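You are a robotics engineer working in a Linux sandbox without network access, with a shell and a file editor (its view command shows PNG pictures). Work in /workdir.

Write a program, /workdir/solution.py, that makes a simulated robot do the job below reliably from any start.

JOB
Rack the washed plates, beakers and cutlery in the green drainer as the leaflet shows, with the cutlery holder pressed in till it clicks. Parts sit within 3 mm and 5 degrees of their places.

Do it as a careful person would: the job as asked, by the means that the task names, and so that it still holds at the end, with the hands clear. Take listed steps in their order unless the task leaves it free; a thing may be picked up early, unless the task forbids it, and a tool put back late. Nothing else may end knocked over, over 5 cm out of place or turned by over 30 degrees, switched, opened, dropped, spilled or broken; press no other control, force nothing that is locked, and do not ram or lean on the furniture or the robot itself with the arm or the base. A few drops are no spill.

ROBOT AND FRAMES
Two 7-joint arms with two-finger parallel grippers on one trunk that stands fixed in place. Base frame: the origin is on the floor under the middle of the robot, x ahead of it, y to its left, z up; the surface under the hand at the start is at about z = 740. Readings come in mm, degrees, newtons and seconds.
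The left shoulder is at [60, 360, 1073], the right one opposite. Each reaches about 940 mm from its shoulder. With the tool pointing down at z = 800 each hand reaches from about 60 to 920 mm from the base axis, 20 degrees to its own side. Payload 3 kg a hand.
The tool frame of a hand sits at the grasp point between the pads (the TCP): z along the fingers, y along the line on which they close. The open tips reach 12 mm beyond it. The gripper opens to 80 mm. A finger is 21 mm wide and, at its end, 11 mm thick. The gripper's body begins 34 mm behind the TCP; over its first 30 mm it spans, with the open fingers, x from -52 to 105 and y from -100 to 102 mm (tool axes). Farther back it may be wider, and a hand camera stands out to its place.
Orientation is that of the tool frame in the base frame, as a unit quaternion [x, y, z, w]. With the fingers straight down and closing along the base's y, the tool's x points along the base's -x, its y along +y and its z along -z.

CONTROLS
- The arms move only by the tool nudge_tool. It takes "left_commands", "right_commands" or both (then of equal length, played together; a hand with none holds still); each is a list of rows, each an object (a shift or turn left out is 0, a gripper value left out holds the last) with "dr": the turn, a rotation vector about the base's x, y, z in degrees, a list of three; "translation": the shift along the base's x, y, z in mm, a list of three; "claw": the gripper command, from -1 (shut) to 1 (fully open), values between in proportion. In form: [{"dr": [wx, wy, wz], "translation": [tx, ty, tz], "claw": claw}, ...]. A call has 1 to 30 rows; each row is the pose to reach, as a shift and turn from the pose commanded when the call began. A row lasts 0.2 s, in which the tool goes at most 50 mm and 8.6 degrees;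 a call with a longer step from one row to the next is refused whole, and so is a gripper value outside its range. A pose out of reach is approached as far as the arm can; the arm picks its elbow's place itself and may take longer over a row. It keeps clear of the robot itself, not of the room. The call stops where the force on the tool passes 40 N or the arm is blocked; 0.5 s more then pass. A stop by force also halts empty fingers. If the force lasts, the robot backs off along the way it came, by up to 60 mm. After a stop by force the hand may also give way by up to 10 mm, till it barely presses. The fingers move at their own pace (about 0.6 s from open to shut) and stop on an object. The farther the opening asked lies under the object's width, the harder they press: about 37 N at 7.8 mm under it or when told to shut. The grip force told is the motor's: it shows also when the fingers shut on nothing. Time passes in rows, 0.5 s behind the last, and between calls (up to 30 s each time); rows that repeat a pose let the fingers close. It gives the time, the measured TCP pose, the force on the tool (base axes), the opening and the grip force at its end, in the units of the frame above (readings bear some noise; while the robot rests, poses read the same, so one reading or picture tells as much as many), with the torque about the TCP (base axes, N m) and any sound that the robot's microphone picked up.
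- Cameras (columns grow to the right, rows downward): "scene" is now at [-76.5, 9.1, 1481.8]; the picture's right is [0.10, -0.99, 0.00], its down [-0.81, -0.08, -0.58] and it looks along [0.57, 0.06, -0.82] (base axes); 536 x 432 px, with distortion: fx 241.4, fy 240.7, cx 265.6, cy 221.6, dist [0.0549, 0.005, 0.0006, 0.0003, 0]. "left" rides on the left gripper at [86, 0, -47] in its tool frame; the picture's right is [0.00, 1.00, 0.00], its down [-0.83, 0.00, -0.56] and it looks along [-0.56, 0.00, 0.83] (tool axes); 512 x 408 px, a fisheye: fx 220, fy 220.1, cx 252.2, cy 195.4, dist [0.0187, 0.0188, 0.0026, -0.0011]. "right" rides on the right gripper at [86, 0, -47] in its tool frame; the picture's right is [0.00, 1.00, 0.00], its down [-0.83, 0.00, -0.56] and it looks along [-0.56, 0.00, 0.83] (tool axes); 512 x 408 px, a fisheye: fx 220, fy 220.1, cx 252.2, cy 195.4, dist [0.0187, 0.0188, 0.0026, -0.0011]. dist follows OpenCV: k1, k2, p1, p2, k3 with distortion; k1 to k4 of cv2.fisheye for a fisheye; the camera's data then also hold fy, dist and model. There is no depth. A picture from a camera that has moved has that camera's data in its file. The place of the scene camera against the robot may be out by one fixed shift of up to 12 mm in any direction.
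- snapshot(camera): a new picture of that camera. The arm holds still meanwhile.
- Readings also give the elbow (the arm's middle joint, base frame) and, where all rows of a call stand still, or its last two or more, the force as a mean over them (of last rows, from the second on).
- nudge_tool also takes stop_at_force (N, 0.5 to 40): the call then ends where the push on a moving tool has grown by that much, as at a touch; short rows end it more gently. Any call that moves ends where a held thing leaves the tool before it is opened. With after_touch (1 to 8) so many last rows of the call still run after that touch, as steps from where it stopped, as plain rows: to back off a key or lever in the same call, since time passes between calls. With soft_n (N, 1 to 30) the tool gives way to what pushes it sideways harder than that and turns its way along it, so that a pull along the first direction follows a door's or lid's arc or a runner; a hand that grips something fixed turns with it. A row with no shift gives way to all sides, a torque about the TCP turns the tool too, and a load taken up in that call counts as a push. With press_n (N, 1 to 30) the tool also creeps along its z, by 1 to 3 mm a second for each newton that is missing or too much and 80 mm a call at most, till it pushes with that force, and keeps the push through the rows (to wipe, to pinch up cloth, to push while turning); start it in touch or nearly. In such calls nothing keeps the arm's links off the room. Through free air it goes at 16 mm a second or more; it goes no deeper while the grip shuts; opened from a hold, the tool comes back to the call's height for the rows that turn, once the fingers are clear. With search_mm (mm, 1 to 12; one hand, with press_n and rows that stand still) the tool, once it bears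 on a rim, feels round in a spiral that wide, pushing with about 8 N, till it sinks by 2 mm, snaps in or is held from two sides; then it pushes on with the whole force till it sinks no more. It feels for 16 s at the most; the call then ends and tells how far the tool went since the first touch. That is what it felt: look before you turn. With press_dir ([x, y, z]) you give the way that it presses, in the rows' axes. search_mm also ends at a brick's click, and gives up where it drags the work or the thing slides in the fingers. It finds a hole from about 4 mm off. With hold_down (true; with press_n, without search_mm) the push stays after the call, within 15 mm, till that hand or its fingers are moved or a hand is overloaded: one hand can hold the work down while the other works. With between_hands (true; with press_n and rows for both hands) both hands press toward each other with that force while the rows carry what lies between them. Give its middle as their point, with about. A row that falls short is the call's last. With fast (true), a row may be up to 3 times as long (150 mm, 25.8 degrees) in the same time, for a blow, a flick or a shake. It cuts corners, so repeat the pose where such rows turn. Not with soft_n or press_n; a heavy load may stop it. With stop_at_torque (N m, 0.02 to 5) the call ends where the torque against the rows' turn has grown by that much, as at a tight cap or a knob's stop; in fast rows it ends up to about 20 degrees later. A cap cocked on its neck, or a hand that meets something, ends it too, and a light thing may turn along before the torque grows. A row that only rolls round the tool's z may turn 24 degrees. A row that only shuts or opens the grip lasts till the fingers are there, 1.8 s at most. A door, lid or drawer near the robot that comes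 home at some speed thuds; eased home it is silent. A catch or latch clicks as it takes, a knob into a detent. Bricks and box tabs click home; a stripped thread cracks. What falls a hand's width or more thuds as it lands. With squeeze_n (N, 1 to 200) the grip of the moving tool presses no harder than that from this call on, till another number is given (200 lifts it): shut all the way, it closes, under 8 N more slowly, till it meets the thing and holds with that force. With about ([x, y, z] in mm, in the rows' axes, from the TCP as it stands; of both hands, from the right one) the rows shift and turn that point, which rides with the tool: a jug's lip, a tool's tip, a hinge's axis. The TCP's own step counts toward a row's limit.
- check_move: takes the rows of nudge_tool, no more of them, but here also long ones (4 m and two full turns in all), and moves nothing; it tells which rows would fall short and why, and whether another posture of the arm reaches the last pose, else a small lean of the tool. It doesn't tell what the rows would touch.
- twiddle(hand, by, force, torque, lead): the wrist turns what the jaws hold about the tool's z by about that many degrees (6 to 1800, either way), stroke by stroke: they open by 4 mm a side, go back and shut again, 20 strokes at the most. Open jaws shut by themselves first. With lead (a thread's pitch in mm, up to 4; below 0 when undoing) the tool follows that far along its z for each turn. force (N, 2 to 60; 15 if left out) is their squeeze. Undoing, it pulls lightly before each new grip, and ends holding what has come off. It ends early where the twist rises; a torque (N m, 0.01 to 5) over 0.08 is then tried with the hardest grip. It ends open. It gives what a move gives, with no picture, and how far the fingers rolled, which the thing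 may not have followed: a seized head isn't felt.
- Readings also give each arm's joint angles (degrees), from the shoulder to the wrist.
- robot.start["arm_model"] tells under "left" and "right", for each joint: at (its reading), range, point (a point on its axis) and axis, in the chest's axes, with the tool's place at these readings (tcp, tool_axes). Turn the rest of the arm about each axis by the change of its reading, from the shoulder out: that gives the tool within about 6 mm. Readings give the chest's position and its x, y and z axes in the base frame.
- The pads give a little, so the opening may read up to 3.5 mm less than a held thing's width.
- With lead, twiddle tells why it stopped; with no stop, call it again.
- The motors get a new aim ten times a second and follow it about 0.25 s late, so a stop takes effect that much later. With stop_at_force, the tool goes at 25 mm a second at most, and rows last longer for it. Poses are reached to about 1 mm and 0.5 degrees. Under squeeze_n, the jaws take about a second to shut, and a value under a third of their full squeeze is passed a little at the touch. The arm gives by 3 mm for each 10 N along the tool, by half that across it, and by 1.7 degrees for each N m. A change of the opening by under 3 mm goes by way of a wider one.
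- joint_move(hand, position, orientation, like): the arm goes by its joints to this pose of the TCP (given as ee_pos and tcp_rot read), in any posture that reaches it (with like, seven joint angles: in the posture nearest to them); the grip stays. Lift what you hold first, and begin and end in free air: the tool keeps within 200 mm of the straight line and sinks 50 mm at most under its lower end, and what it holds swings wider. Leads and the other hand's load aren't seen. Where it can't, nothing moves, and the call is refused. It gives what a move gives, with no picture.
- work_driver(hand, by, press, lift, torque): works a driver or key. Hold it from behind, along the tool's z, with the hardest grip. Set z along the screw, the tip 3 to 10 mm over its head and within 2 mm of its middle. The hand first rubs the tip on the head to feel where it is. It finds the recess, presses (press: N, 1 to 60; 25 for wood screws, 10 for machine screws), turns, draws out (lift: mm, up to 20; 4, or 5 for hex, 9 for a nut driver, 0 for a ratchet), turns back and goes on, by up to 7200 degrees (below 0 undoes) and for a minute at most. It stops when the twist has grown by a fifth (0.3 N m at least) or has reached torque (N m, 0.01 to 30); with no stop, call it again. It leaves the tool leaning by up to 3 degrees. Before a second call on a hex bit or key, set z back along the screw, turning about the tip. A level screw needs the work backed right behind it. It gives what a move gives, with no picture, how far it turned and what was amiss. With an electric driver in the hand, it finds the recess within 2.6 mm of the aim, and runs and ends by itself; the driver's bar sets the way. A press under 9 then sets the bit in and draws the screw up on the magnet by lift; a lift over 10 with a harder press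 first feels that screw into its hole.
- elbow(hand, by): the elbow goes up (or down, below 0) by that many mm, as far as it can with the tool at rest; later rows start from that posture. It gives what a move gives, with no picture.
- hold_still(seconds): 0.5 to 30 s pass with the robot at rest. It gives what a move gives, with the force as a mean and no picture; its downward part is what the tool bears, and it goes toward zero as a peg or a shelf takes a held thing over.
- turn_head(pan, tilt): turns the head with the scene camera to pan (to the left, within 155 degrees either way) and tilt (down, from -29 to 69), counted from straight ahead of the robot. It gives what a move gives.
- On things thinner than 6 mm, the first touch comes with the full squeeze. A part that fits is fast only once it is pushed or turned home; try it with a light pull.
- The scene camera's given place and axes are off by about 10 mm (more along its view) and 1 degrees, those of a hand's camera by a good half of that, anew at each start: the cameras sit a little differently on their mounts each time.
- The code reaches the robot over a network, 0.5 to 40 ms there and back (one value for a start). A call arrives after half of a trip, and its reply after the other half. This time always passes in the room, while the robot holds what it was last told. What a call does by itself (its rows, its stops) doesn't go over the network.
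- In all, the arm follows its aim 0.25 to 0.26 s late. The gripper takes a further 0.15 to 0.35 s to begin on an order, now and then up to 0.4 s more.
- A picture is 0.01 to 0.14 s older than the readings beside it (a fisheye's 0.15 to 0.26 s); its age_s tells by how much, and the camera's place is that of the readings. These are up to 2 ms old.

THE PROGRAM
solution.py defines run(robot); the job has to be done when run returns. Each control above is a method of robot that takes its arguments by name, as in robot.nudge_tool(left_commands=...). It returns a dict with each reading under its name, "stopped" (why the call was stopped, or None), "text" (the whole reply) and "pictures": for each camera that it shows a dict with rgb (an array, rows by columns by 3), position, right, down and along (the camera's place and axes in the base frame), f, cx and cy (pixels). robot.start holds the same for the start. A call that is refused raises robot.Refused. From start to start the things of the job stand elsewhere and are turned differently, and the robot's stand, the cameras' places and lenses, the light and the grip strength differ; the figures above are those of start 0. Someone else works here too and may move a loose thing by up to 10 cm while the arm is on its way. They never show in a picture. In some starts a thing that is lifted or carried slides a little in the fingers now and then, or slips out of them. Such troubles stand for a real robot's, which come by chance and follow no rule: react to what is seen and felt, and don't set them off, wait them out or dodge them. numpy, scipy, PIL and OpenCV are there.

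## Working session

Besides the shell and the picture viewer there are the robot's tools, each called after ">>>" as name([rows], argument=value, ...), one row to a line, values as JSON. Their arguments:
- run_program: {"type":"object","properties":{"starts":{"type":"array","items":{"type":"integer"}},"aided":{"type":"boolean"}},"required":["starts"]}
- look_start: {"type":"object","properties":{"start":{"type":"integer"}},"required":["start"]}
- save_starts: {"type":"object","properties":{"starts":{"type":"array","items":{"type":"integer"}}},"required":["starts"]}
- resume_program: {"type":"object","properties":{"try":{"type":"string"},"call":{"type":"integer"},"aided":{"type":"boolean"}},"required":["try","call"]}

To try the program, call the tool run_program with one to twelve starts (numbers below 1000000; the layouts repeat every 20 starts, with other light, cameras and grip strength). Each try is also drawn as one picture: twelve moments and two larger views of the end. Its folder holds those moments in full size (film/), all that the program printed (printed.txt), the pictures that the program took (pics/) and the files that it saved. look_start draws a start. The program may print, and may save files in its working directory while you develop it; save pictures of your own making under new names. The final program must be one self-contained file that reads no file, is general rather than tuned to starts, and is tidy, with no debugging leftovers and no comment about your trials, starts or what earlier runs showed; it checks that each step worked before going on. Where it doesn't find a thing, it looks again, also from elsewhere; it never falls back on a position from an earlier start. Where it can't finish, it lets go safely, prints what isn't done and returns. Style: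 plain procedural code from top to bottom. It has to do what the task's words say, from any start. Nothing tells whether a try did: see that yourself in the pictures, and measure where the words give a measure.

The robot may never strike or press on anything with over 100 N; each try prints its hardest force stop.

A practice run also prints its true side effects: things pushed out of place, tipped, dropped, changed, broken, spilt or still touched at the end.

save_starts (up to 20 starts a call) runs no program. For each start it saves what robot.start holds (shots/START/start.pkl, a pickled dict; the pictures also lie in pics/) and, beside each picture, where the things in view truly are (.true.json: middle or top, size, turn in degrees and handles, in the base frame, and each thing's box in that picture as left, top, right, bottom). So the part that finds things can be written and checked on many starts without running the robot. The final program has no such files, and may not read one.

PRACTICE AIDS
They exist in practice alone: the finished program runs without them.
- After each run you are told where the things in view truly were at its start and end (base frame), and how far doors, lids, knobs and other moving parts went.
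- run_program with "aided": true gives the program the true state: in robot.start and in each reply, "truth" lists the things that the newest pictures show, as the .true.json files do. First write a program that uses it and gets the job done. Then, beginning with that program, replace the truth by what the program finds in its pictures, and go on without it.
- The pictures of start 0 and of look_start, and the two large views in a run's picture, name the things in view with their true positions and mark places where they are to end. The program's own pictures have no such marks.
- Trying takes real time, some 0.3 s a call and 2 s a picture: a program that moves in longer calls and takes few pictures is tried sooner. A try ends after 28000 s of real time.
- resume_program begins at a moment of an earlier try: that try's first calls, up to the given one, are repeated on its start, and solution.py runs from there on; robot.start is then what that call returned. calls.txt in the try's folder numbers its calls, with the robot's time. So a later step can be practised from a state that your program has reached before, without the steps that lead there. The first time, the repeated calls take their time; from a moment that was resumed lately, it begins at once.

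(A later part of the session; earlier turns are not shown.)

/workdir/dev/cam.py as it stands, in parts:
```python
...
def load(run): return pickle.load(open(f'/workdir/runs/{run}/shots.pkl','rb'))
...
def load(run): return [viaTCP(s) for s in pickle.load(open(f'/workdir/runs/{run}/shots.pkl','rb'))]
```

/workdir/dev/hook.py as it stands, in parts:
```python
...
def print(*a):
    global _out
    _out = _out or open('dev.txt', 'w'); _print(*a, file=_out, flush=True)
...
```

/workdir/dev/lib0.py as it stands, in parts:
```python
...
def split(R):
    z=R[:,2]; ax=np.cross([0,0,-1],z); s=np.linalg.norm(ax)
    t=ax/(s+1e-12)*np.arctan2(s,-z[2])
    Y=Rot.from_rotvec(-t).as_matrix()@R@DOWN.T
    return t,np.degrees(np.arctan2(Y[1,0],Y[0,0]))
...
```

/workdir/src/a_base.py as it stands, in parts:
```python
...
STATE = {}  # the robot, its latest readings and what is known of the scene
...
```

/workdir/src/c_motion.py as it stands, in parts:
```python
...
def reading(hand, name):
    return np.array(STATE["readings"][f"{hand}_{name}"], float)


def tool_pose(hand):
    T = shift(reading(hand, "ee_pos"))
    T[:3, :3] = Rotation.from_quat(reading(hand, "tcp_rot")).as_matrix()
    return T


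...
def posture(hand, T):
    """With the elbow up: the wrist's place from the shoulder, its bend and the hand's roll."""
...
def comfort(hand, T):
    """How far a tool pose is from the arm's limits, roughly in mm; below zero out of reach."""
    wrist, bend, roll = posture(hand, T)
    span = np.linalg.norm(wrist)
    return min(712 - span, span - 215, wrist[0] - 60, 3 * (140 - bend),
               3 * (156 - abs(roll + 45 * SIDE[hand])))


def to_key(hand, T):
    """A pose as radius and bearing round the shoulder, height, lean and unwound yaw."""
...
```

```bash
cd /workdir; cat src/j_skills.py dev/hook.py dev/sum.py dev/lg.py dev/sv.py dev/off.py dev/ed.py
```

```text
# ---------------------------------------------------------------- taking and placing

def approach(name):
    """Brings a hand over the part and looks again from there. Gives the hand and the grasp."""
    kind = PARTS[name][0]
    views = [] if kind in CUTLERY and name in STATE["standing"] else [find(name)]
    STATE["standing"].discard(name)
    for _ in range(3):
        hand, way = choose_grasp(name)
        T = STATE["things"][name][1]
        travel(hand, hover_pose(hand, T @ way["tool"]), way["opening"])
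        seen, share = refit(name, T, views + [snap(hand)])
        if share < 0.35 or np.linalg.norm(middle_of(kind, seen) - middle_of(kind, T)) > 12:
            break
        remember(name, seen)
        if np.linalg.norm(difference(T, seen)[3:]) < 8:
            return hand, way
    raise RuntimeError("it is no longer where it was")


def take(name):
    """Finds the part, grips it and lifts it. Gives the hand."""
    hand, way = approach(name)
    T = STATE["things"][name][1]
    tool = T @ way["tool"]
    if follow(hand, [backed(tool, 30)], stop_at_force=5):
        raise RuntimeError("the hand met something")
    settle(hand, backed(tool, 30))
    follow(hand, [backed(tool, -3.5 * way["pivots"])], step=6, stop_at_force=3)
    if apply(inv(tool), tool_pose(hand)[:3, 3])[2] < -4:
        raise RuntimeError("the hand met something")
    if way["pivots"]:
        follow(hand, [backed(tool_pose(hand), 0.7)])
    tool = tool_pose(hand)
    width = set_opening(hand, 0, squeeze_n=way["squeeze"])
    if abs(width - way["width"]) > 3 + way["width"] / 6:
        raise RuntimeError(f"the fingers closed to {width:.0f} mm")
    del STATE["things"][name]
    pose = way["pose"] if way["pivots"] else inv(tool) @ T
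    STATE["held"][hand] = way | {"name": name, "pose": pose, "as taken": pose, "from": tool}
    if way["pivots"]:
        swing_up(hand, tool, unit((T[:3, 3] - tool[:3, 3]) * [1, 1, 0]))
    else:
        follow(hand, [shift(0, 0, 15) @ tool, keep_out(hand, shift(0, 0, 70) @ tool)], step=15)
    check_grip(hand)
    STATE["held"][hand]["from"] = tool_pose(hand)
    return hand


def swing_up(hand, tool, inward):
    """Lifts a plate in an arc over its far edge, so that it turns upright in the fingers."""
    arc = [shift(side * inward + up * Z) @ tool
           for side, up in ((0, 10), (5, 35), (20, 70), (42, 100), (62, 125), (66, 150))]
    follow(hand, arc[:2], step=9)
    if reading(hand, "grip_width") > 27:
        follow(hand, [tool], step=9)
        STATE["held"][hand] = None
        raise RuntimeError("it does not turn in the fingers")
    follow(hand, [keep_out(hand, T) for T in arc[2:]], step=12)


def measure_in_hand(hand):
    """Notes how the part really lies in the fingers."""
    check_grip(hand)
    hold, tool, view = STATE["held"][hand], tool_pose(hand), snap(hand)
    T, share = refit(hold["name"], tool @ hold["as taken"], [view], held=True)
    if share < 0.7:
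        T, share = max((T, share), refit(hold["name"], T, [view], held=True), key=lambda f: f[1])
    if share < 0.35:
        raise RuntimeError("it cannot be made out in the fingers")
    hold["pose"] = inv(tool) @ T


def destination(hand):
    """Where the held part goes next, and whether that is its place in the drainer."""
    hold = STATE["held"][hand]
    for stage in range(3):
        place = choose_place(hand, hold["name"], hold, stage)
        if place is not None:
            return place, stage == 0
    raise RuntimeError("there is no way to put it down")


def press_home(hand):
    """Presses the holder into its socket till it clicks."""
    reply = call("nudge_tool", **{hand + "_commands": [{}] * 5}, press_n=25, search_mm=3)
    if "snap" not in reply["text"] and "click" not in reply["text"]:
        raise RuntimeError("it did not click")


def draw_back(hand):
    """Draws open fingers a little way back along their own direction, and then up."""
    clear = backed(tool_pose(hand), 30)
    follow(hand, [clear, keep_out(hand, shift(0, 0, 35) @ clear)], step=15, rest=2)


def let_go(hand):
    hold, tool = STATE["held"][hand], tool_pose(hand)
    set_opening(hand, max(hold["release"], reading(hand, "grip_width") + 5))
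    STATE["held"][hand] = None
    remember(hold["name"], tool @ hold["pose"])
    draw_back(hand)


def put(hand):
    """Brings the held part to its destination and lets go. Tells whether that was the drainer."""
    hold = STATE["held"][hand]
    kind = PARTS[hold["name"]][0]
    place, racks = destination(hand)
    for _ in range(3):
        rise = {"plate": 165, "beaker": 95, "holder": 40}.get(kind, 90) if racks else 40
        above = keep_out(hand, shift(0, 0, rise) @ place @ inv(hold["pose"]))
        travel(hand, above)
        measure_in_hand(hand)
        place, racks = destination(hand)
        tool = place @ inv(hold["pose"])
        if np.linalg.norm(difference(above, shift(0, 0, rise) @ tool)) < 50:
            break
    else:
        raise RuntimeError("it keeps shifting in the fingers")
    entry = {"plate": 78, "beaker": 66, "holder": 20}.get(kind, 76) if racks else 15
    aside = STATE["drainer"][:3, 1] * 4 * (kind == "plate")
    follow(hand, [keep_out(hand, shift(aside + rise * Z) @ tool), shift(aside + entry * Z) @ tool],
           step=15)
    settle(hand, shift(aside + entry * Z) @ tool)
    way = [shift(aside + 52 * Z) @ tool, shift(38 * Z) @ tool] if kind == "plate" else []
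    if not follow(hand, way + [shift(0, 0, 6) @ tool], step=5, stop_at_force=3):
        follow(hand, [shift(0, 0, -14) @ tool], step=2, stop_at_force=2.5)
    check_grip(hand)
    if tool_pose(hand)[2, 3] - tool[2, 3] > 12:
        raise RuntimeError("it does not go down")
    if racks and kind == "holder":
        press_home(hand)
    let_go(hand)
    return racks


def put_back(hand):
    """Sets the held part down by touch where it was taken from."""
    start = STATE["held"][hand]["from"]
    travel(hand, start)
    follow(hand, [shift(0, 0, -160) @ start], step=4, stop_at_force=3)
    let_go(hand)


# ---------------------------------------------------------------- checking

def misfit(name, T):
    """How far a part is from its place, in mm and degrees."""
    kind, _, place = PARTS[name]
    place = STATE["drainer"] @ place
    off = np.linalg.norm(middle_of(kind, T) - middle_of(kind, place))
    if kind in ("plate", "beaker"):
        return off, angle(T[:3, 2], place[:3, 2])
    return off, min(np.linalg.norm(difference(T @ flip, place)[3:])
                    for flip in (np.eye(4), HALF_TURN)[:1 + (kind == "holder")])


def shows_in_place(name, view):
    """Whether the view bears out that the part sits in its place."""
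    kind, _, place = PARTS[name]
    place = STATE["drainer"] @ place
    if kind in CUTLERY:
        remember(name, place)
        return True
    eye, d, outward = outline(view, name, place[:3, 3], 10)
    T, share = fit_shape(kind, place, [(eye, d, outward)], True, (3, 2, 1, 1, 0.7, 0.7))
    off, askew = misfit(name, T)
    if (share > 0.4 and off < 4 and askew < 6
            and np.mean(silhouette_gaps(kind, T, eye, d)[0] > 2.5) < 0.12):
        remember(name, T)
        return True
    return False


def sits_right(hand, name):
    """Looks whether the part is in its place, from other sides too where there is doubt."""
    kind, _, place = PARTS[name]
    place = STATE["drainer"] @ place
    if kind in CUTLERY:
        for heading, dip in ((-90, 75), (-90, 55), (-50, 65)):
            view = look(hand, bowl_of(kind, place), heading, dip, 150)
        return shows_in_place(name, view)
    return any(shows_in_place(name, look(hand, place[:3, 3], heading, 72))
               for heading in ((-40, 0, -90) if kind == "plate" else (60, 0, -40)))


# ---------------------------------------------------------------- the job

def recover():
    """Draws the hands away from whatever they touch, after a step has gone wrong."""
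    for hand in SIDE:
        tool = tool_pose(hand)
        try:
            if STATE["held"][hand]:
                rise = np.clip(STATE["drainer"][2, 3] + 300 - tool[2, 3], 0, 80)
                follow(hand, [keep_out(hand, shift(0, 0, rise) @ tool)], step=15)
            elif tool[2, 3] < STATE["drainer"][2, 3] + 220:
                set_opening(hand, max(reading(hand, "grip_width") + 6, 18))
                draw_back(hand)
            if hand in STATE["tangled"]:
                untangle(hand)
        except RuntimeError as trouble:
            print(f"{hand} hand: {trouble}")


def rack(name):
    """Takes a part and puts it down, in the drainer if it can. Tells whether it sits there."""
    hand = take(name)
    for _ in range(3):
        try:
            return put(hand) and sits_right(hand, name)
        except RuntimeError as trouble:
            if not STATE["held"][hand]:
                raise
            print(f"{name}: {trouble}")
            recover()
    put_back(hand)
    return False


def swap_with_twin(name):
    """Lets two loose parts that look alike change names, so that the other is tried next."""
    known = STATE["things"]
    for other in PARTS:
        if (other != name and PARTS[other][:2] == PARTS[name][:2] and other not in STATE["racked"]
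                and name in known and other in known):
            mine, theirs = known[name][1], known[other][1]
            remember(name, theirs)
            remember(other, mine)


def do_step(names):
    """Racks the parts of one step. Plates go in from the back; of others, any that can be had."""
    failures = STATE["failures"]
    while todo := [name for name in names if name not in STATE["racked"] and failures[name] < 9]:
        holding = [hand for hand in SIDE if STATE["held"][hand]]
        name = todo[0] if PARTS[todo[0]][0] == "plate" else min(todo, key=lambda n: failures[n] // 3)
        try:
            if holding:
                put_back(holding[0])
            if rack(name):
                STATE["racked"].add(name)
        except RuntimeError as trouble:
            print(f"{name}: {trouble}")
            recover()
            if "no way" in str(trouble):
                swap_with_twin(name)
        failures[name] += 1


def survey():
    """Finds the drainer, the leaflet, the cutlery and, roughly, the other parts."""
    scene, views = find_drainer()
    find_leaflet(views)
    for name, (kind, colour, _) in PARTS.items():
        if colour:
            seen = [place for place in sightings(scene, name) if all(
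                np.linalg.norm(place - other) > 30 for other in STATE["last seen"].values())]
            if seen:
                STATE["last seen"][name] = seen[0]
    rests = apply(STATE["drainer"], [-60, -290, 0])
    note_cutlery(look("right", rests, 20, 85, 210), rests)


def run(robot):
    STATE.update(robot=robot, readings=dict(robot.start), drainer=shift(450, 0, 750), things={},
                 gains={}, racked=set(), standing=set(), tangled=set(),
                 held=dict.fromkeys(SIDE), mounts=dict.fromkeys(SIDE, CAMERA_MOUNT),
                 failures=dict.fromkeys(PARTS, 0))
    STATE["last seen"] = {}
    survey()
    for kinds in (["plate"], ["beaker"], ["holder"], CUTLERY):
        do_step([name for name in PARTS if PARTS[name][0] in kinds])
    for hand in SIDE:
        park(hand)


# ---- dev hook
import pickle, sys, time as _time
VIEWS = []; TRUTH = {}; LOG = []
_call, _snap, _run, _rack, _mih, _cg, _letgo, _survey = call, snap, run, rack, measure_in_hand, choose_grasp, let_go, survey
_print = print; _out = None
def print(*a):
    global _out
    _out = _out or open('dev.txt', 'w'); _print(*a, file=_out, flush=True)
np.set_printoptions(precision=1, suppress=True, linewidth=170)
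TN={'plate':'small plate','beaker':'beaker','holder':'cutlery holder','spoon':'rice spoon','ladle':'small ladle'}
def truth_of(kind, p):
    t=[t for t in TRUTH.get('now') or [] if t['name']==TN[kind]]
    return min(t,key=lambda t:np.linalg.norm(t['centre']-p)) if t else None
def call(control, **a):
    r = _call(control, **a)
    if r.get('truth') is not None: TRUTH['now'] = r['truth']
    known=('stops so far','clock','left_','right_','chest','head','left joints allow','right joints allow','taken')
    for l in r['text'].split('\n'):
        if l.strip() and not l.startswith(known) and 'as much as was asked' not in l and control != 'elbow': print('   >>', len(LOG)+1, control, l.replace('stopped in ','').split('(the readings')[0].split('; the commanded')[0][:110])
    f = sys._getframe(1); names=[]
    while f and f.f_code.co_name != 'run': names.append(f.f_code.co_name); f = f.f_back
    R = STATE['readings']
    LOG.append(dict(control=control, where='<'.join(names), tag=TRUTH.get('tag'), held={h: v and dict(v) for h, v in STATE['held'].items()}, truth=TRUTH.get('now'), rd={k: v for k, v in R.items() if k not in ('pictures', 'truth', 'arm_model')}))
    return r
def snap(camera):
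    v = _snap(camera)
    f = sys._getframe(1); tag = f.f_code.co_name + '<' + f.f_back.f_code.co_name
    VIEWS.append(dict(v, tag=TRUTH.get('tag', '') + ' ' + tag, call=len(LOG), truth=TRUTH.get('now'), mounts=dict(STATE['mounts']), drainer=STATE['drainer'], gains=dict(STATE['gains']), things=dict(STATE['things']), held={h: v and dict(v) for h, v in STATE['held'].items()}, clock=STATE['readings']['clock'], state=pickle.dumps({k: v for k, v in STATE.items() if k not in ('robot', 'readings')})))
    return v
def survey():
    _survey(); D = STATE['drainer']
    print('drainer', D[:3, 3], round(bearing(D[:3, 0]), 2), [difference(CAMERA_MOUNT, STATE['mounts'][h])[:3] for h in SIDE], 'leaflet', STATE['things']['leaflet'][1][:2, 3])
def rack(name):
    TRUTH['tag'] = name; print(f"== {name} call {len(LOG)} t {STATE['readings']['clock']:.0f}")
    pickle.dump(dict({k: v for k, v in STATE.items() if k != 'robot'}, readings={k: v for k, v in STATE['readings'].items() if k not in ('pictures', 'truth', 'arm_model')}), open(f'state_{len(LOG)}.pkl', 'wb'))
    return _rack(name)
def choose_grasp(name):
    t0 = _time.time(); hand, way = _cg(name); kind, T = STATE['things'][name]; tool = T @ way['tool']
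    print(f"   grasp {hand} at {middle_of(kind, T)} tilt {angle(T[:3, 2], Z):.0f}/{bearing(T[:3, 2]):.0f} tool {to_key(hand, tool)[3:]} cost {way['cost']:.0f} comfort {comfort(hand, tool):.0f} {_time.time() - t0:.1f}s")
    return hand, way
def measure_in_hand(hand):
    hold = STATE['held'][hand]; old = hold['pose']; kind = PARTS[hold['name']][0]; _mih(hand); T = tool_pose(hand) @ hold['pose']; t = truth_of(kind, middle_of(kind, T))
    print(f"   hand: shift {hold['pose'][:3, 3] - old[:3, 3]} turn {angle(old[:3, 2], hold['pose'][:3, 2]):.1f} w {reading(hand, 'grip_width')}", t and f"err {middle_of(kind, T) - t['centre']} tilt {angle(T[:3, 2], Z):.1f}/{t['tilt']}" or '')
def run(robot):
    t0 = _time.time()
    try:
        _run(robot)
        if TRUTH.get('now') is not None:
            TRUTH['tag'] = 'end'; snap('scene'); pickle.dump(TRUTH['now'], open('end.pkl', 'wb'))
    finally:
        pickle.dump(VIEWS, open('views.pkl', 'wb')); pickle.dump(LOG, open('log.pkl', 'wb')); _print('real', round(_time.time() - t0), 'racked', len(STATE['racked']))
_misfit = misfit
def misfit(name, T):
    r = _misfit(name, T); kind = PARTS[name][0]; t = truth_of(kind, middle_of(kind, T))
    print(f"   sits {r[0]:.1f} {r[1]:.1f} s{sys._getframe(1).f_locals.get('share', 0):.2f}", t and f"err {middle_of(kind, T) - t['centre']} tilt {angle(T[:3, 2], Z):.1f}/{t['tilt']}" or ''); return r
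import sys,glob,pickle,re,os,numpy as np
from collections import Counter
for d in sorted(sum((glob.glob(f'/workdir/runs/{a}*') for a in sys.argv[1:]),[])):
    if not os.path.exists(d+'/dev.txt'): print(d,'no dev.txt'); continue
    tr=Counter(re.sub(r'\(.*','',l.strip())[:70] for l in open(d+'/dev.txt') if not l.startswith((' ','==','drainer')))
    out=''
    if os.path.exists(d+'/end.pkl'):
        E=pickle.load(open(d+'/end.pkl','rb')); D=[t for t in E if t['name']=='dish drainer']
        if D:
            D=np.array(D[0]['centre'])
            out=' '.join(f"{t['name'].split()[-1][0]}({t['centre'][0]-D[0]:.0f},{t['centre'][1]-D[1]:.0f})t{t['tilt']}y{t['yaw']:.0f}" for t in E if t['name'] in ('rice spoon','small ladle') and t['centre'][2]>800)
            out+=' P'+','.join(str(t['tilt']) for t in E if t['name']=='small plate')
    print(d.split('/')[-1],out,'|','; '.join(f"{k}{' x%d'%n if n>1 else ''}" for k,n in tr.items()))
import sys,glob,pickle,numpy as np
from scipy.spatial.transform import Rotation as R
np.set_printoptions(precision=1,suppress=True,linewidth=170)
L=pickle.load(open(glob.glob(f'/workdir/runs/{sys.argv[1]}*/log.pkl')[0],'rb')); h=sys.argv[2]
for i in eval('np.r_['+sys.argv[3]+']'):
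    l=L[i-1]; r=l['rd']; z=R.from_quat(r[h+'_tcp_rot']).as_matrix()[:,2]
    print(i,'<'.join(l['where'].split('<')[:3])[-30:],f"t{r['clock']:.0f}",np.array(r[h+'_ee_pos']),f"lean{np.degrees(np.arccos(-z[2])):.0f} F",np.array(r[h+'_force']),'w',r[h+'_grip_width'],r[h+'_grip_force'],(r.get('stopped') or '')[8:40])
exec(open('/workdir/dev/off.py').read())
V=views(sys.argv[1])
if sys.argv[2]=='list':
    for i,v in enumerate(V): print(i,v['camera'],round(v['clock']),v['tag'])
else:
    idx=eval('np.r_['+sys.argv[2]+']')
    save(tile([label(V[i]['rgb'],f"{i} {V[i]['tag']}",float(sys.argv[3])) for i in idx],int(sys.argv[4])))
"""offline access to the program"""
import glob, pickle, json, sys, time
exec(''.join(open(f).read() for f in sorted(glob.glob('/workdir/src/*.py'))))
np.set_printoptions(precision=2,suppress=True,linewidth=170)
def reset(D=(455,25,750)):
    STATE.clear(); STATE.update(readings={'chest position':[0,0,1073]},mounts={h:CAMERA_MOUNT for h in SIDE},gains={},drainer=shift(D),things={},held={h:None for h in SIDE})
def old(run):
    out=[]
    for s in pickle.load(open(f'/workdir/runs/{run}/shots.pkl','rb')):
        s['camera']=h=s['cam']
        if h in SIDE:
            T=shift(s['rd'][h+'_ee_pos']); T[:3,:3]=Rotation.from_quat(s['rd'][h+'_tcp_rot']).as_matrix(); s['tool']=T; s['opening']=s['rd'][h+'_grip_width']
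        out.append(s)
    return out
def save(im,name='s'): cv2.imwrite(f'/workdir/dev/v/{name}.png',np.ascontiguousarray(im[:,:,::-1]))
def tile(ims, cols):
    ims=list(ims)
    while len(ims)%cols: ims.append(np.zeros_like(ims[0]))
    return np.vstack([np.hstack(ims[i:i+cols]) for i in range(0,len(ims),cols)])
reset()
def views(run):
    V=pickle.load(open(glob.glob(f'/workdir/runs/{run}*/views.pkl')[0],'rb'))
    return V
def restore(v):
    STATE.update(mounts=dict(v['mounts']),drainer=v['drainer'],gains=dict(v['gains']),things=dict(v['things']),held=dict(v['held']))
def label(im,t,sc=1):
    im=cv2.resize(im,(int(512*sc),int(408*sc)),interpolation=cv2.INTER_CUBIC if sc>1 else cv2.INTER_AREA); cv2.putText(im,t,(4,14),0,.45,(255,255,0),1); return im
def setup(run):
    V=views(run); reset(); STATE['drainer']=spot_drainer(V[1],V[1]['tool'][:2,3]); ok=calibrate(V[1:8]); balance_white(V[1]); balance_white(V[5]); balance_white(V[0])
    print(run,ok,STATE['drainer'][:3,3],round(bearing(STATE['drainer'][:3,0]),2),[difference(CAMERA_MOUNT,STATE['mounts'][h]).round(1) for h in SIDE]); return V
def draw(v,kind,T,im=None,sc=1,col=(255,0,0)):
    im=cv2.resize(v['rgb'],None,fx=sc,fy=sc,interpolation=cv2.INTER_CUBIC) if im is None else im
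    for P in HULLS[kind] if kind not in CUTLERY else []:
        px=(project(v,apply(T,P))+.5)*sc-.5; cv2.polylines(im,[np.int32(cv2.convexHull(np.float32(px))*16)],True,col,1,cv2.LINE_AA,4)
    if kind in CUTLERY:
        for p in (project(v,cutlery_edges(kind,T,camera_pose(v)[:3,3])[0])+.5)*sc-.5: cv2.circle(im,tuple(np.int32(p*16)),12,col,-1,cv2.LINE_AA,4)
    return im
TN={'plate':'small plate','beaker':'beaker','holder':'cutlery holder','spoon':'rice spoon','ladle':'small ladle'}
def tr(v,kind,p):
    t=[t for t in v['truth'] if t['name']==TN[kind]]
    return min(t,key=lambda t:np.linalg.norm(t['centre']-p)) if t else dict(centre=np.zeros(3),tilt=0,yaw=0)
def world(s):
    """STATE from the truth of layout s (orientation of tilted things guessed)"""
    T={}
    for c in ('scene','left','right'):
        for t in json.load(open(f'/workdir/shots/{s}/pics/000_{c}.true.json'))['things']: T[(t['name'],tuple(t['centre']))]=t
    g=lambda n:[t for t in T.values() if t['name']==n]
    reset(g('dish drainer')[0]['centre'][:2]+[750]); STATE.update(racked=set()); STATE['last seen']={}
    for h in SIDE:
        P=rest_pose(h); STATE['readings'][h+'_ee_pos']=P[:3,3]; STATE['readings'][h+'_tcp_rot']=Rotation.from_matrix(P[:3,:3]).as_quat()
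    STATE['things']['drainer']=('drainer',STATE['drainer']); L=g('drainer leaflet')[0]
    STATE['things']['leaflet']=('leaflet',shift(L['centre'][:2],740)@turn(Z,L['yaw']+90)@shift(-96.5,0,0))
    return g
def st(v):
    STATE.update(pickle.loads(v['state']))
def sub(p,a,b):
    p='/workdir/'+p; s=open(p).read(); assert s.count(a)==1,(p,a,s.count(a)); open(p,'w').write(s.replace(a,b))
def fn(p,name,new):
    """replace top-level function"""
    import re
    p='/workdir/'+p; s=open(p).read(); a=s.index(f'\ndef {name}(')+1
    m=re.search(r'\n\n\n(?=\S)|\n*\Z',s[a:]); b=a+m.start()
    if not new.strip(): s=s[:a]+s[a+m.end():]
    else: s=s[:a]+new.strip('\n')+s[b:]
    open(p,'w').write(s)
```

```bash
cd /workdir; python dev/sum.py 024; for s in 100 118; do echo; echo "#### $s"; cat runs/024_start$s/dev.txt | cut -c1-190 | head -70; done
```

```text
024_start100  | second lime plate: nudge_tool was refused: row 1 steps farther than a  x11; left hand: nudge_tool was refused: row 1 steps farther than a row can; x21; pink plate: nudge_tool was refused: row 1 steps farther than a row can x9; yellow beaker: nudge_tool was refused: row 1 steps farther than a row  x9; purple beaker: nudge_tool was refused: row 1 steps farther than a row  x9; orange beaker: nudge_tool was refused: row 1 steps farther than a row  x9; cutlery holder: nudge_tool was refused: row 1 steps farther than a row x9; far spoon: nudge_tool was refused: row 1 steps farther than a row can; x9; near spoon: nudge_tool was refused: row 1 steps farther than a row can x9; ladle: nudge_tool was refused: row 1 steps farther than a row can; not x9
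024_start105  | pink plate: it slipped out of the fingers; pink plate: the hand met something
024_start108  | 
024_start111  | yellow beaker: it is no longer where it was; cutlery holder: it slipped out of the fingers; cutlery holder: there is no way to take it x8
024_start113  | first lime plate: it slipped out of the fingers; first lime plate: it does not go down; second lime plate: the fingers closed to 0 mm; near spoon: it does not go down
024_start117  | yellow beaker: there is no way to take it; ladle: it does not go down x2
024_start118  | yellow beaker: nudge_tool was refused: row 1 steps farther than a row  x12; purple beaker: nudge_tool was refused: row 1 steps farther than a row  x9; orange beaker: nudge_tool was refused: row 1 steps farther than a row  x9; cutlery holder: nudge_tool was refused: row 1 steps farther than a row x9; far spoon: nudge_tool was refused: row 1 steps farther than a row can; x9; near spoon: nudge_tool was refused: row 1 steps farther than a row can x9; ladle: nudge_tool was refused: row 1 steps farther than a row can; not x9
024_start119  | pink plate: stopped in row 8 ; orange beaker: it is no longer where it was; ladle: the right hand fell short of its pose x9

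#### 100
drainer [404.6  24.8 749.9] -0.33 [array([ 4. , -3.6, -8. ]), array([ 2.6, -3.6, -9.5])] leaflet [666.1 157.2]
== first lime plate call 21 t 51
   grasp left at [494.5 295.5 761.6] tilt 1/75 tool [ -0.9   0.2 -11.7] cost 25 comfort 159 0.4s
   hand: shift [-0.4  2.9  4.6] turn 3.1 w 2.7 err [ 0.4  1.2 -2.7] tilt 90.1/89
   sits 1.6 2.4 s0.78 err [-0.4 -0.5 -0.4] tilt 84.6/86
== blue plate call 43 t 94
   grasp left at [560.6 501.6 762. ] tilt 1/-18 tool [-9.4 -2.1 16.3] cost 0 comfort 242 0.2s
   hand: shift [-1.9  0.6  3.3] turn 1.3 w 4.4 err [ 0.8  1.7 -3. ] tilt 88.0/87
   sits 1.5 1.6 s0.76 err [-0.7  0.1 -2.2] tilt 85.5/86
== second lime plate call 65 t 135
   grasp left at [314.5 295.  761.8] tilt 1/-66 tool [-8.9 -2.1 14. ] cost 0 comfort 47 0.2s
   >> 76 nudge_tool left hand out of reach, approached as far as the arm can: row 16 (row 16: joint 5, 6 at its end (1 is at the s
   >> 78 nudge_tool left hand out of reach, approached as far as the arm can: row 1 (row 1: joint 5, 6 at its end (1 is at the sho
second lime plate: nudge_tool was refused: row 1 steps farther than a row can; nothing moved
   >> 79 nudge_tool left hand out of reach, approached as far as the arm can: row 1 (row 1: joint 5, 6 at its end (1 is at the sho
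   >> 80 nudge_tool left hand out of reach, approached as far as the arm can: row 1 (row 1: joint 5, 6 at its end (1 is at the sho
   >> 81 nudge_tool left hand out of reach, approached as far as the arm can: row 1 (row 1: joint 5, 6 at its end (1 is at the sho
   >> 82 nudge_tool left hand out of reach, approached as far as the arm can: row 1 (row 1: joint 5, 6 at its end (1 is at the sho
left hand: nudge_tool was refused: row 1 steps farther than a row can; nothing moved
   >> 83 nudge_tool left hand out of reach, approached as far as the arm can: row 1 (row 1: joint 5, 6 at its end (1 is at the sho
second lime plate: nudge_tool was refused: row 1 steps farther than a row can; nothing moved
   >> 84 nudge_tool left hand out of reach, approached as far as the arm can: row 1 (row 1: joint 5, 6 at its end (1 is at the sho
   >> 85 nudge_tool left hand out of reach, approached as far as the arm can: row 1 (row 1: joint 5, 6 at its end (1 is at the sho
   >> 86 nudge_tool left hand out of reach, approached as far as the arm can: row 1 (row 1: joint 5, 6 at its end (1 is at the sho
   >> 87 nudge_tool left hand out of reach, approached as far as the arm can: row 1 (row 1: joint 5, 6 at its end (1 is at the sho
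left hand: nudge_tool was refused: row 1 steps farther than a row can; nothing moved
   >> 88 nudge_tool left hand out of reach, approached as far as the arm can: row 1 (row 1: joint 5, 6 at its end (1 is at the sho
second lime plate: nudge_tool was refused: row 1 steps farther than a row can; nothing moved
   >> 89 nudge_tool left hand out of reach, approached as far as the arm can: row 1 (row 1: joint 5, 6 at its end (1 is at the sho
   >> 90 nudge_tool left hand out of reach, approached as far as the arm can: row 1 (row 1: joint 5, 6 at its end (1 is at the sho
   >> 91 nudge_tool left hand out of reach, approached as far as the arm can: row 1 (row 1: joint 5, 6 at its end (1 is at the sho
   >> 92 nudge_tool left hand out of reach, approached as far as the arm can: row 1 (row 1: joint 5, 6 at its end (1 is at the sho
left hand: nudge_tool was refused: row 1 steps farther than a row can; nothing moved
   >> 93 nudge_tool left hand out of reach, approached as far as the arm can: row 1 (row 1: joint 5, 6 at its end (1 is at the sho
   >> 98 nudge_tool left hand out of reach, approached as far as the arm can: row 6 (row 6: joint 5, 6 at its end (1 is at the sho
== second lime plate call 99 t 179
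   >> 100 nudge_tool left hand out of reach, approached as far as the arm can: row 1 (row 1: joint 5, 6 at its end (1 is at the sho
   >> 101 nudge_tool left hand out of reach, approached as far as the arm can: row 1 (row 1: joint 5, 6 at its end (1 is at the sho
second lime plate: nudge_tool was refused: row 1 steps farther than a row can; nothing moved
   >> 103 nudge_tool left hand out of reach, approached as far as the arm can: row 1 (row 1: joint 5, 6 at its end (1 is at the sho
   >> 104 nudge_tool left hand out of reach, approached as far as the arm can: row 1 (row 1: joint 5, 6 at its end (1 is at the sho
   >> 105 nudge_tool left hand out of reach, approached as far as the arm can: row 1 (row 1: joint 5, 6 at its end (1 is at the sho
   >> 106 nudge_tool left hand out of reach, approached as far as the arm can: row 1 (row 1: joint 5, 6 at its end (1 is at the sho
left hand: nudge_tool was refused: row 1 steps farther than a row can; nothing moved
== second lime plate call 106 t 185
   >> 107 nudge_tool left hand out of reach, approached as far as the arm can: row 2 (row 2: joint 5, 6 at its end (1 is at the sho
   >> 108 nudge_tool left hand out of reach, approached as far as the arm can: row 1 (row 1: joint 5, 6 at its end (1 is at the sho
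second lime plate: nudge_tool was refused: row 1 steps farther than a row can; nothing moved
   >> 110 nudge_tool left hand out of reach, approached as far as the arm can: row 1 (row 1: joint 5, 6 at its end (1 is at the sho
   >> 111 nudge_tool left hand out of reach, approached as far as the arm can: row 1 (row 1: joint 5, 6 at its end (1 is at the sho
   >> 112 nudge_tool left hand out of reach, approached as far as the arm can: row 1 (row 1: joint 5, 6 at its end (1 is at the sho
   >> 113 nudge_tool left hand out of reach, approached as far as the arm can: row 1 (row 1: joint 5, 6 at its end (1 is at the sho
left hand: nudge_tool was refused: row 1 steps farther than a row can; nothing moved
== second lime plate call 113 t 190
   >> 114 nudge_tool left hand out of reach, approached as far as the arm can: row 2 (row 2: joint 5, 6 at its end (1 is at the sho
   >> 115 nudge_tool left hand out of reach, approached as far as the arm can: row 1 (row 1: joint 5, 6 at its end (1 is at the sho
second lime plate: nudge_tool was refused: row 1 steps farther than a row can; nothing moved
   >> 117 nudge_tool left hand out of reach, approached as far as the arm can: row 1 (row 1: joint 5, 6 at its end (1 is at the sho
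   >> 118 nudge_tool left hand out of reach, approached as far as the arm can: row 1 (row 1: joint 5, 6 at its end (1 is at the sho
   >> 119 nudge_tool left hand out of reach, approached as far as the arm can: row 1 (row 1: joint 5, 6 at its end (1 is at the sho
   >> 120 nudge_tool left hand out of reach, approached as far as the arm can: row 1 (row 1: joint 5, 6 at its end (1 is at the sho
left hand: nudge_tool was refused: row 1 steps farther than a row can; nothing moved
== second lime plate call 120 t 196
   >> 121 nudge_tool left hand out of reach, approached as far as the arm can: row 1 (row 1: joint 5, 6 at its end (1 is at the sho
   >> 122 nudge_tool left hand out of reach, approached as far as the arm can: row 1 (row 1: joint 5, 6 at its end (1 is at the sho
second lime plate: nudge_tool was refused: row 1 steps farther than a row can; nothing moved
   >> 124 nudge_tool left hand out of reach, approached as far as the arm can: row 1 (row 1: joint 5, 6 at its end (1 is at the sho
   >> 125 nudge_tool left hand out of reach, approached as far as the arm can: row 1 (row 1: joint 5, 6 at its end (1 is at the sho
   >> 126 nudge_tool left hand out of reach, approached as far as the arm can: row 1 (row 1: joint 5, 6 at its end (1 is at the sho
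   >> 127 nudge_tool left hand out of reach, approached as far as the arm can: row 1 (row 1: joint 5, 6 at its end (1 is at the sho

#### 118
drainer [454.8  74.9 750.9] -0.32 [array([ 1. , -3.7, -5.5]), array([-2.5,  7.8,  7.4])] leaflet [696.4  82.2]
== first lime plate call 21 t 52
   grasp left at [601.4 353.1 763.4] tilt 0/-4 tool [ -8.5   5.5 -31.1] cost 0 comfort 193 0.3s
   hand: shift [-2.1 -1.6  0.9] turn 0.8 w 4.2 err [ 0.2  0.7 -2.4] tilt 86.8/86
   sits 1.7 2.0 s0.81 err [-0.5 -0.6 -0.2] tilt 85.1/86
== blue plate call 46 t 101
   grasp left at [544.1 524.9 763.3] tilt 1/72 tool [   8.1    5.1 -150.7] cost 0 comfort 169 0.3s
   hand: shift [ 0.1 -1.1  1.9] turn 0.8 w 4.4 err [ 2.2  0.6 -2.6] tilt 86.3/86
   sits 1.8 1.1 s0.80 err [-0.8  0.7  1. ] tilt 85.9/86
== second lime plate call 71 t 150
   grasp left at [364.2 345.2 762.8] tilt 1/96 tool [ -0.8  -0.1 -28.9] cost 25 comfort 110 0.4s
   hand: shift [-0.9 -0.9  1.6] turn 0.6 w 4.3 err [-0.8 -0.2 -0.9] tilt 87.4/86
   sits 1.9 0.9 s0.84 err [-0.6  0.7  0.1] tilt 86.1/86
== pink plate call 94 t 188
   grasp left at [364.6 524.7 763.7] tilt 1/55 tool [-3.1 -9.1 77.9] cost 0 comfort 90 0.2s
   hand: shift [ 0.4 -1.7  0.7] turn 0.5 w 4.2 err [-0.2  0.1 -1.3] tilt 86.7/86
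   sits 1.9 2.0 s0.74 err [-1.4 -0.5  0.8] tilt 85.1/86
== yellow beaker call 117 t 229
   grasp right at [676.2  58.4 787.9] tilt 56/1 tool [  0.5 -34.3 180.8] cost 57 comfort 90 1.3s
   >> 127 nudge_tool right hand out of reach, approached as far as the arm can: row 16 (row 16: joint 2, 7 at its end (1 is at the 
yellow beaker: nudge_tool was refused: row 1 steps farther than a row can; nothing moved
   >> 129 nudge_tool right hand out of reach, approached as far as the arm can: row 3 (row 3: joint 2, 7 at its end (1 is at the sh
   >> 130 nudge_tool right hand out of reach, approached as far as the arm can: row 2 (row 2: joint 2, 7 at its end (1 is at the sh
   >> 131 nudge_tool right hand out of reach, approached as far as the arm can: row 1 (row 1: joint 2, 7 at its end (1 is at the sh
yellow beaker: nudge_tool was refused: row 1 steps farther than a row can; nothing moved
   >> 133 nudge_tool right hand out of reach, approached as far as the arm can: row 2 (row 2: joint 2, 7 at its end (1 is at the sh
   >> 134 nudge_tool right hand out of reach, approached as far as the arm can: row 1 (row 1: joint 2, 7 at its end (1 is at the sh
yellow beaker: nudge_tool was refused: row 1 steps farther than a row can; nothing moved
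   >> 136 nudge_tool right hand out of reach, approached as far as the arm can: row 2 (row 2: joint 2, 7 at its end (1 is at the sh
   >> 137 nudge_tool right hand out of reach, approached as far as the arm can: row 1 (row 1: joint 2, 7 at its end (1 is at the sh
yellow beaker: nudge_tool was refused: row 1 steps farther than a row can; nothing moved
   >> 139 nudge_tool right hand out of reach, approached as far as the arm can: row 2 (row 2: joint 2, 7 at its end (1 is at the sh
   >> 140 nudge_tool right hand out of reach, approached as far as the arm can: row 1 (row 1: joint 2, 7 at its end (1 is at the sh
yellow beaker: nudge_tool was refused: row 1 steps farther than a row can; nothing moved
   >> 142 nudge_tool right hand out of reach, approached as far as the arm can: row 2 (row 2: joint 2, 7 at its end (1 is at the sh
   >> 143 nudge_tool right hand out of reach, approached as far as the arm can: row 1 (row 1: joint 7 at its end (1 is at the shoul
yellow beaker: nudge_tool was refused: row 1 steps farther than a row can; nothing moved
   >> 145 nudge_tool right hand out of reach, approached as far as the arm can: row 2 (row 2: joint 7 at its end (1 is at the shoul
   >> 146 nudge_tool right hand out of reach, approached as far as the arm can: row 19 (row 19: joint 5, 7 at its end (1 is at the 
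   >> 147 nudge_tool right hand out of reach, approached as far as the arm can: row 1 (row 1: joint 5, 7 at its end (1 is at the sh
purple beaker: nudge_tool was refused: row 1 steps farther than a row can; nothing moved
   >> 149 nudge_tool right hand out of reach, approached as far as the arm can: row 2 (row 2: joint 5, 6, 7 at its end (1 is at the
   >> 150 nudge_tool right hand out of reach, approached as far as the arm can: row 1 (row 1: joint 5, 6, 7 at its end (1 is at the
purple beaker: nudge_tool was refused: row 1 steps farther than a row can; nothing moved
   >> 152 nudge_tool right hand out of reach, approached as far as the arm can: row 1 (row 1: joint 5, 6, 7 at its end (1 is at the
purple beaker: nudge_tool was refused: row 1 steps farther than a row can; nothing moved
   >> 154 nudge_tool right hand out of reach, approached as far as the arm can: row 1 (row 1: joint 5, 6, 7 at its end (1 is at the
orange beaker: nudge_tool was refused: row 1 steps farther than a row can; nothing moved
   >> 156 nudge_tool right hand out of reach, approached as far as the arm can: row 1 (row 1: joint 5, 6, 7 at its end (1 is at the
orange beaker: nudge_tool was refused: row 1 steps farther than a row can; nothing moved
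   >> 158 nudge_tool right hand out of reach, approached as far as the arm can: row 1 (row 1: joint 5, 6, 7 at its end (1 is at the
orange beaker: nudge_tool was refused: row 1 steps farther than a row can; nothing moved
   >> 160 nudge_tool right hand out of reach, approached as far as the arm can: row 1 (row 1: joint 5, 6, 7 at its end (1 is at the
yellow beaker: nudge_tool was refused: row 1 steps farther than a row can; nothing moved
   >> 162 nudge_tool right hand out of reach, approached as far as the arm can: row 1 (row 1: joint 5, 6, 7 at its end (1 is at the
yellow beaker: nudge_tool was refused: row 1 steps farther than a row can; nothing moved
   >> 164 nudge_tool right hand out of reach, approached as far as the arm can: row 1 (row 1: joint 5, 6, 7 at its end (1 is at the
yellow beaker: nudge_tool was refused: row 1 steps farther than a row can; nothing moved
   >> 166 nudge_tool right hand out of reach, approached as far as the arm can: row 1 (row 1: joint 5, 6, 7 at its end (1 is at the
purple beaker: nudge_tool was refused: row 1 steps farther than a row can; nothing moved
   >> 168 nudge_tool right hand out of reach, approached as far as the arm can: row 1 (row 1: joint 5, 6, 7 at its end (1 is at the
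purple beaker: nudge_tool was refused: row 1 steps farther than a row can; nothing moved
   >> 170 nudge_tool right hand out of reach, approached as far as the arm can: row 1 (row 1: joint 5, 6, 7 at its end (1 is at the
purple beaker: nudge_tool was refused: row 1 steps farther than a row can; nothing moved
   >> 172 nudge_tool right hand out of reach, approached as far as the arm can: row 1 (row 1: joint 5, 6, 7 at its end (1 is at the
orange beaker: nudge_tool was refused: row 1 steps farther than a row can; nothing moved
   >> 174 nudge_tool right hand out of reach, approached as far as the arm can: row 1 (row 1: joint 5, 6, 7 at its end (1 is at the
orange beaker: nudge_tool was refused: row 1 steps farther than a row can; nothing moved
   >> 176 nudge_tool right hand out of reach, approached as far as the arm can: row 1 (row 1: joint 5, 6, 7 at its end (1 is at the
orange beaker: nudge_tool was refused: row 1 steps farther than a row can; nothing moved
```

```bash
cd /workdir; cat > dev/j.py <<'E'
exec(open('/workdir/dev/off.py').read())
L=pickle.load(open(glob.glob(f'/workdir/runs/{sys.argv[1]}*/log.pkl')[0],'rb')); h=sys.argv[2]
np.set_printoptions(precision=0,suppress=True,linewidth=200)
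for i in eval('np.r_['+sys.argv[3]+']'):
    l=L[i-1]; STATE['readings']=l['rd']; T=tool_pose(h); w,b,r=posture(h,T)
    print(i,l['control'][:5],'<'.join(l['where'].split('<')[1:4])[-26:],T[:3,3],to_key(h,T)[3:],'q',reading(h,'joint angles'),f'span {np.linalg.norm(w):.0f} bend {b:.0f} roll {r:.0f} c {comfort(h,T):.0f}')
    if len(sys.argv)>4 and 'out of reach' in l['rd']['text']: print([x for x in l['rd']['text'].split('\n') if 'out of reach' in x])
E
python dev/j.py 024_start100 left 65:80 t; python dev/j.py 024_start118 right 117:130 t; python - <<'E'
import pickle
s=pickle.load(open('/workdir/shots/0/start.pkl','rb'))
for j in s['arm_model']['left']['joints'] if 'joints' in s['arm_model']['left'] else s['arm_model']['left']: print(j)
print(s['arm_model']['left'].keys())
print(s['arm_model']['right'])
E
```

```text
65 snaps snap<look< [408. 130. 985.] [ 10.  12. -40.] q [ 11.  -7.  22. 137.   1.  65.  -7.] span 413 bend 65 roll -5 c 198
66 nudge follow<travel<look [324. 298. 904.] [  5.  19. -14.] q [  2. -20.  12. 165.   5.  54.  -5.] span 263 bend 54 roll -1 c 48
67 snaps snap<look<find [324. 298. 904.] [  5.  19. -14.] q [  2. -20.  12. 165.   5.  54.  -5.] span 263 bend 54 roll -1 c 48
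68 nudge follow<travel<approach [355. 355. 827.] [-9. -2. 14.] q [ 11.  -5.  -5. 173.  43.  12. -22.] span 222 bend 12 roll -25 c 7
69 snaps snap<approach<take [355. 355. 827.] [-9. -2. 14.] q [ 11.  -5.  -5. 173.  43.  12. -22.] span 222 bend 12 roll -25 c 7
70 nudge follow<take<rack [298. 359. 796.] [-9. -2. 14.] q [-44.   2.  57. 174.  84.   7. -56.] span 215 bend 9 roll -57 c 0
71 nudge follow<settle<take [299. 359. 796.] [-10.  -2.  14.] q [-44.   2.  57. 174.  84.   8. -56.] span 217 bend 9 roll -58 c 2
72 nudge follow<take<rack [300. 355. 768.] [-10.  -2.  14.] q [-31.  16.  41. 164. 111.  -1. -89.] span 250 bend 10 roll -73 c 35
73 nudge follow<take<rack [300. 355. 769.] [-10.  -2.  14.] q [-32.  16.  42. 164. 110.  -1. -88.] span 252 bend 10 roll -75 c 37
74 nudge set_opening<take<rack [300. 354. 769.] [-11.  -2.  14.] q [-33.  16.  42. 164. 109.   0. -87.] span 254 bend 11 roll -78 c 39
75 nudge follow<swing_up<take [302. 350. 804.] [-10.  -2.  14.] q [ -66.   23.   72.  160.  127.  -15. -110.] span 220 bend 10 roll -58 c 5
76 nudge follow<swing_up<take [367. 280. 912.] [-10.  -2.  14.] q [ -71.   18.   87.  142.  162.  -33. -136.] span 220 bend 29 roll 11 c 5
['left hand out of reach, approached as far as the arm can: row 16 (row 16: joint 5, 6 at its end (1 is at the shoulder); short by 7.0 mm and 1.0 degrees)']
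77 nudge follow<swing_up<take [366. 280. 917.] [-10.  -3.  15.] q [ -74.   18.   90.  143.  163.  -33. -137.] span 218 bend 29 roll 12 c 3
78 nudge follow<travel<put [366. 280. 917.] [-10.  -3.  15.] q [ -74.   18.   90.  143.  163.  -33. -136.] span 218 bend 29 roll 12 c 3
['left hand out of reach, approached as far as the arm can: row 1 (row 1: joint 5, 6 at its end (1 is at the shoulder); short by 20.0 mm and 1.0 degrees)']
79 nudge follow<recover<rack [366. 280. 918.] [-10.  -3.  15.] q [ -75.   18.   91.  143.  163.  -33. -137.] span 218 bend 29 roll 12 c 3
['left hand out of reach, approached as far as the arm can: row 1 (row 1: joint 5, 6 at its end (1 is at the shoulder); short by 6.0 mm and 0.0 degrees)']
117 snaps snap<look< [ 368. -618. 1080.] [0. 0. 0.] q [-21. -27. -17. 144.  -9.  63. -33.] span 381 bend 62 roll 40 c 166
118 nudge follow<travel<park [ 368. -618. 1081.] [0. 0. 0.] q [-21. -27. -17. 144.  -9.  63. -33.] span 381 bend 62 roll 40 c 166
119 nudge follow<travel<look [662.  26. 930.] [-2.  4. 33.] q [24. 41. 11. 79. -8. 65.  4.] span 645 bend 64 roll 1 c 67
120 snaps snap<look<find [662.  26. 930.] [-2.  4. 33.] q [24. 41. 11. 79. -8. 65.  4.] span 645 bend 64 roll 1 c 67
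121 nudge follow<travel<approach [663.  57. 852.] [  1. -34. 181.] q [ 25.  42.  11.  97. -69.  25. -90.] span 587 bend 20 roll 91 c 125
122 snaps snap<approach<take [663.  57. 852.] [  1. -34. 181.] q [ 25.  42.  11.  97. -69.  25. -90.] span 587 bend 20 roll 91 c 125
123 nudge follow<take<rack [677.  57. 826.] [  0. -37. 180.] q [ 27.  46.   8.  93. -73.  24. -84.] span 604 bend 21 roll 84 c 108
124 nudge follow<take<rack [696.  58. 803.] [  0. -37. 180.] q [ 27.  52.   7.  88. -73.  24. -86.] span 622 bend 20 roll 84 c 90
125 nudge set_opening<take<rack [696.  58. 803.] [  0. -37. 180.] q [ 27.  52.   7.  88. -73.  24. -86.] span 622 bend 20 roll 84 c 90
126 nudge follow<take<rack [696.  58. 873.] [  0. -37. 180.] q [ 24.  44.  11.  92. -67.  27. -93.] span 605 bend 22 roll 95 c 107
127 nudge follow<travel<put [555.  32. 932.] [  75.   -7. -106.] q [ -47.   98.   73.  124.  -67.    8. -209.] span 453 bend 66 roll -122 c -33
['right hand out of reach, approached as far as the arm can: row 16 (row 16: joint 2, 7 at its end (1 is at the shoulder); short by 3.0 mm and 3.0 degrees)']
128 nudge follow<recover<rack [ 554.   33. 1012.] [  74.   -8. -107.] q [ -48.   91.   80.  126.  -66.    9. -202.] span 436 bend 61 roll -111 c -1
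129 nudge follow<travel<put [ 552.   34. 1010.] [ 75.  -8. -93.] q [ -48.   99.   82.  125.  -77.   15. -209.] span 434 bend 62 roll -100 c 32
['right hand out of reach, approached as far as the arm can: row 3 (row 3: joint 2, 7 at its end (1 is at the shoulder); short by 2.0 mm and 4.0 degrees)']
at
range
point
axis
slides
tcp
tool_axes
dict_keys(['at', 'range', 'point', 'axis', 'slides', 'tcp', 'tool_axes'])
{'at': [3.55, -12.52, 4.62, 139.42, 1.26, 53.07, 7.31], 'range': [[-164.0, 164.0], [-99.0, 99.0], [-164.0, 164.0], [6.0, 174.0], [-164.0, 164.0], [-33.0, 179.0], [-209.0, 119.0]], 'point': [[60.0, -360.0, 0.0], [60.0, -360.0, 0.0], [-8.4, -364.2, 308.5], [71.4, -352.6, 326.3], [424.7, -305.5, 161.5], [424.7, -305.5, 161.5], [512.0, -294.3, 54.5]], 'axis': [[0.0, 0.0, 1.0], [-0.0619, 0.9981, 0.0], [-0.2163, -0.0134, 0.9762], [-0.1402, 0.99, -0.0175], [0.7928, 0.1017, -0.6009], [-0.1271, 0.9919, 0.0001], [-0.0002, 0.0001, -1.0]], 'slides': [False, False, False, False, False, False, False], 'tcp': [512.0, -294.3, -45.5], 'tool_axes': [[-1.0, 0.0002, 0.0002], [0.0002, 1.0, 0.0001], [-0.0002, 0.0001, -1.0]]}
```

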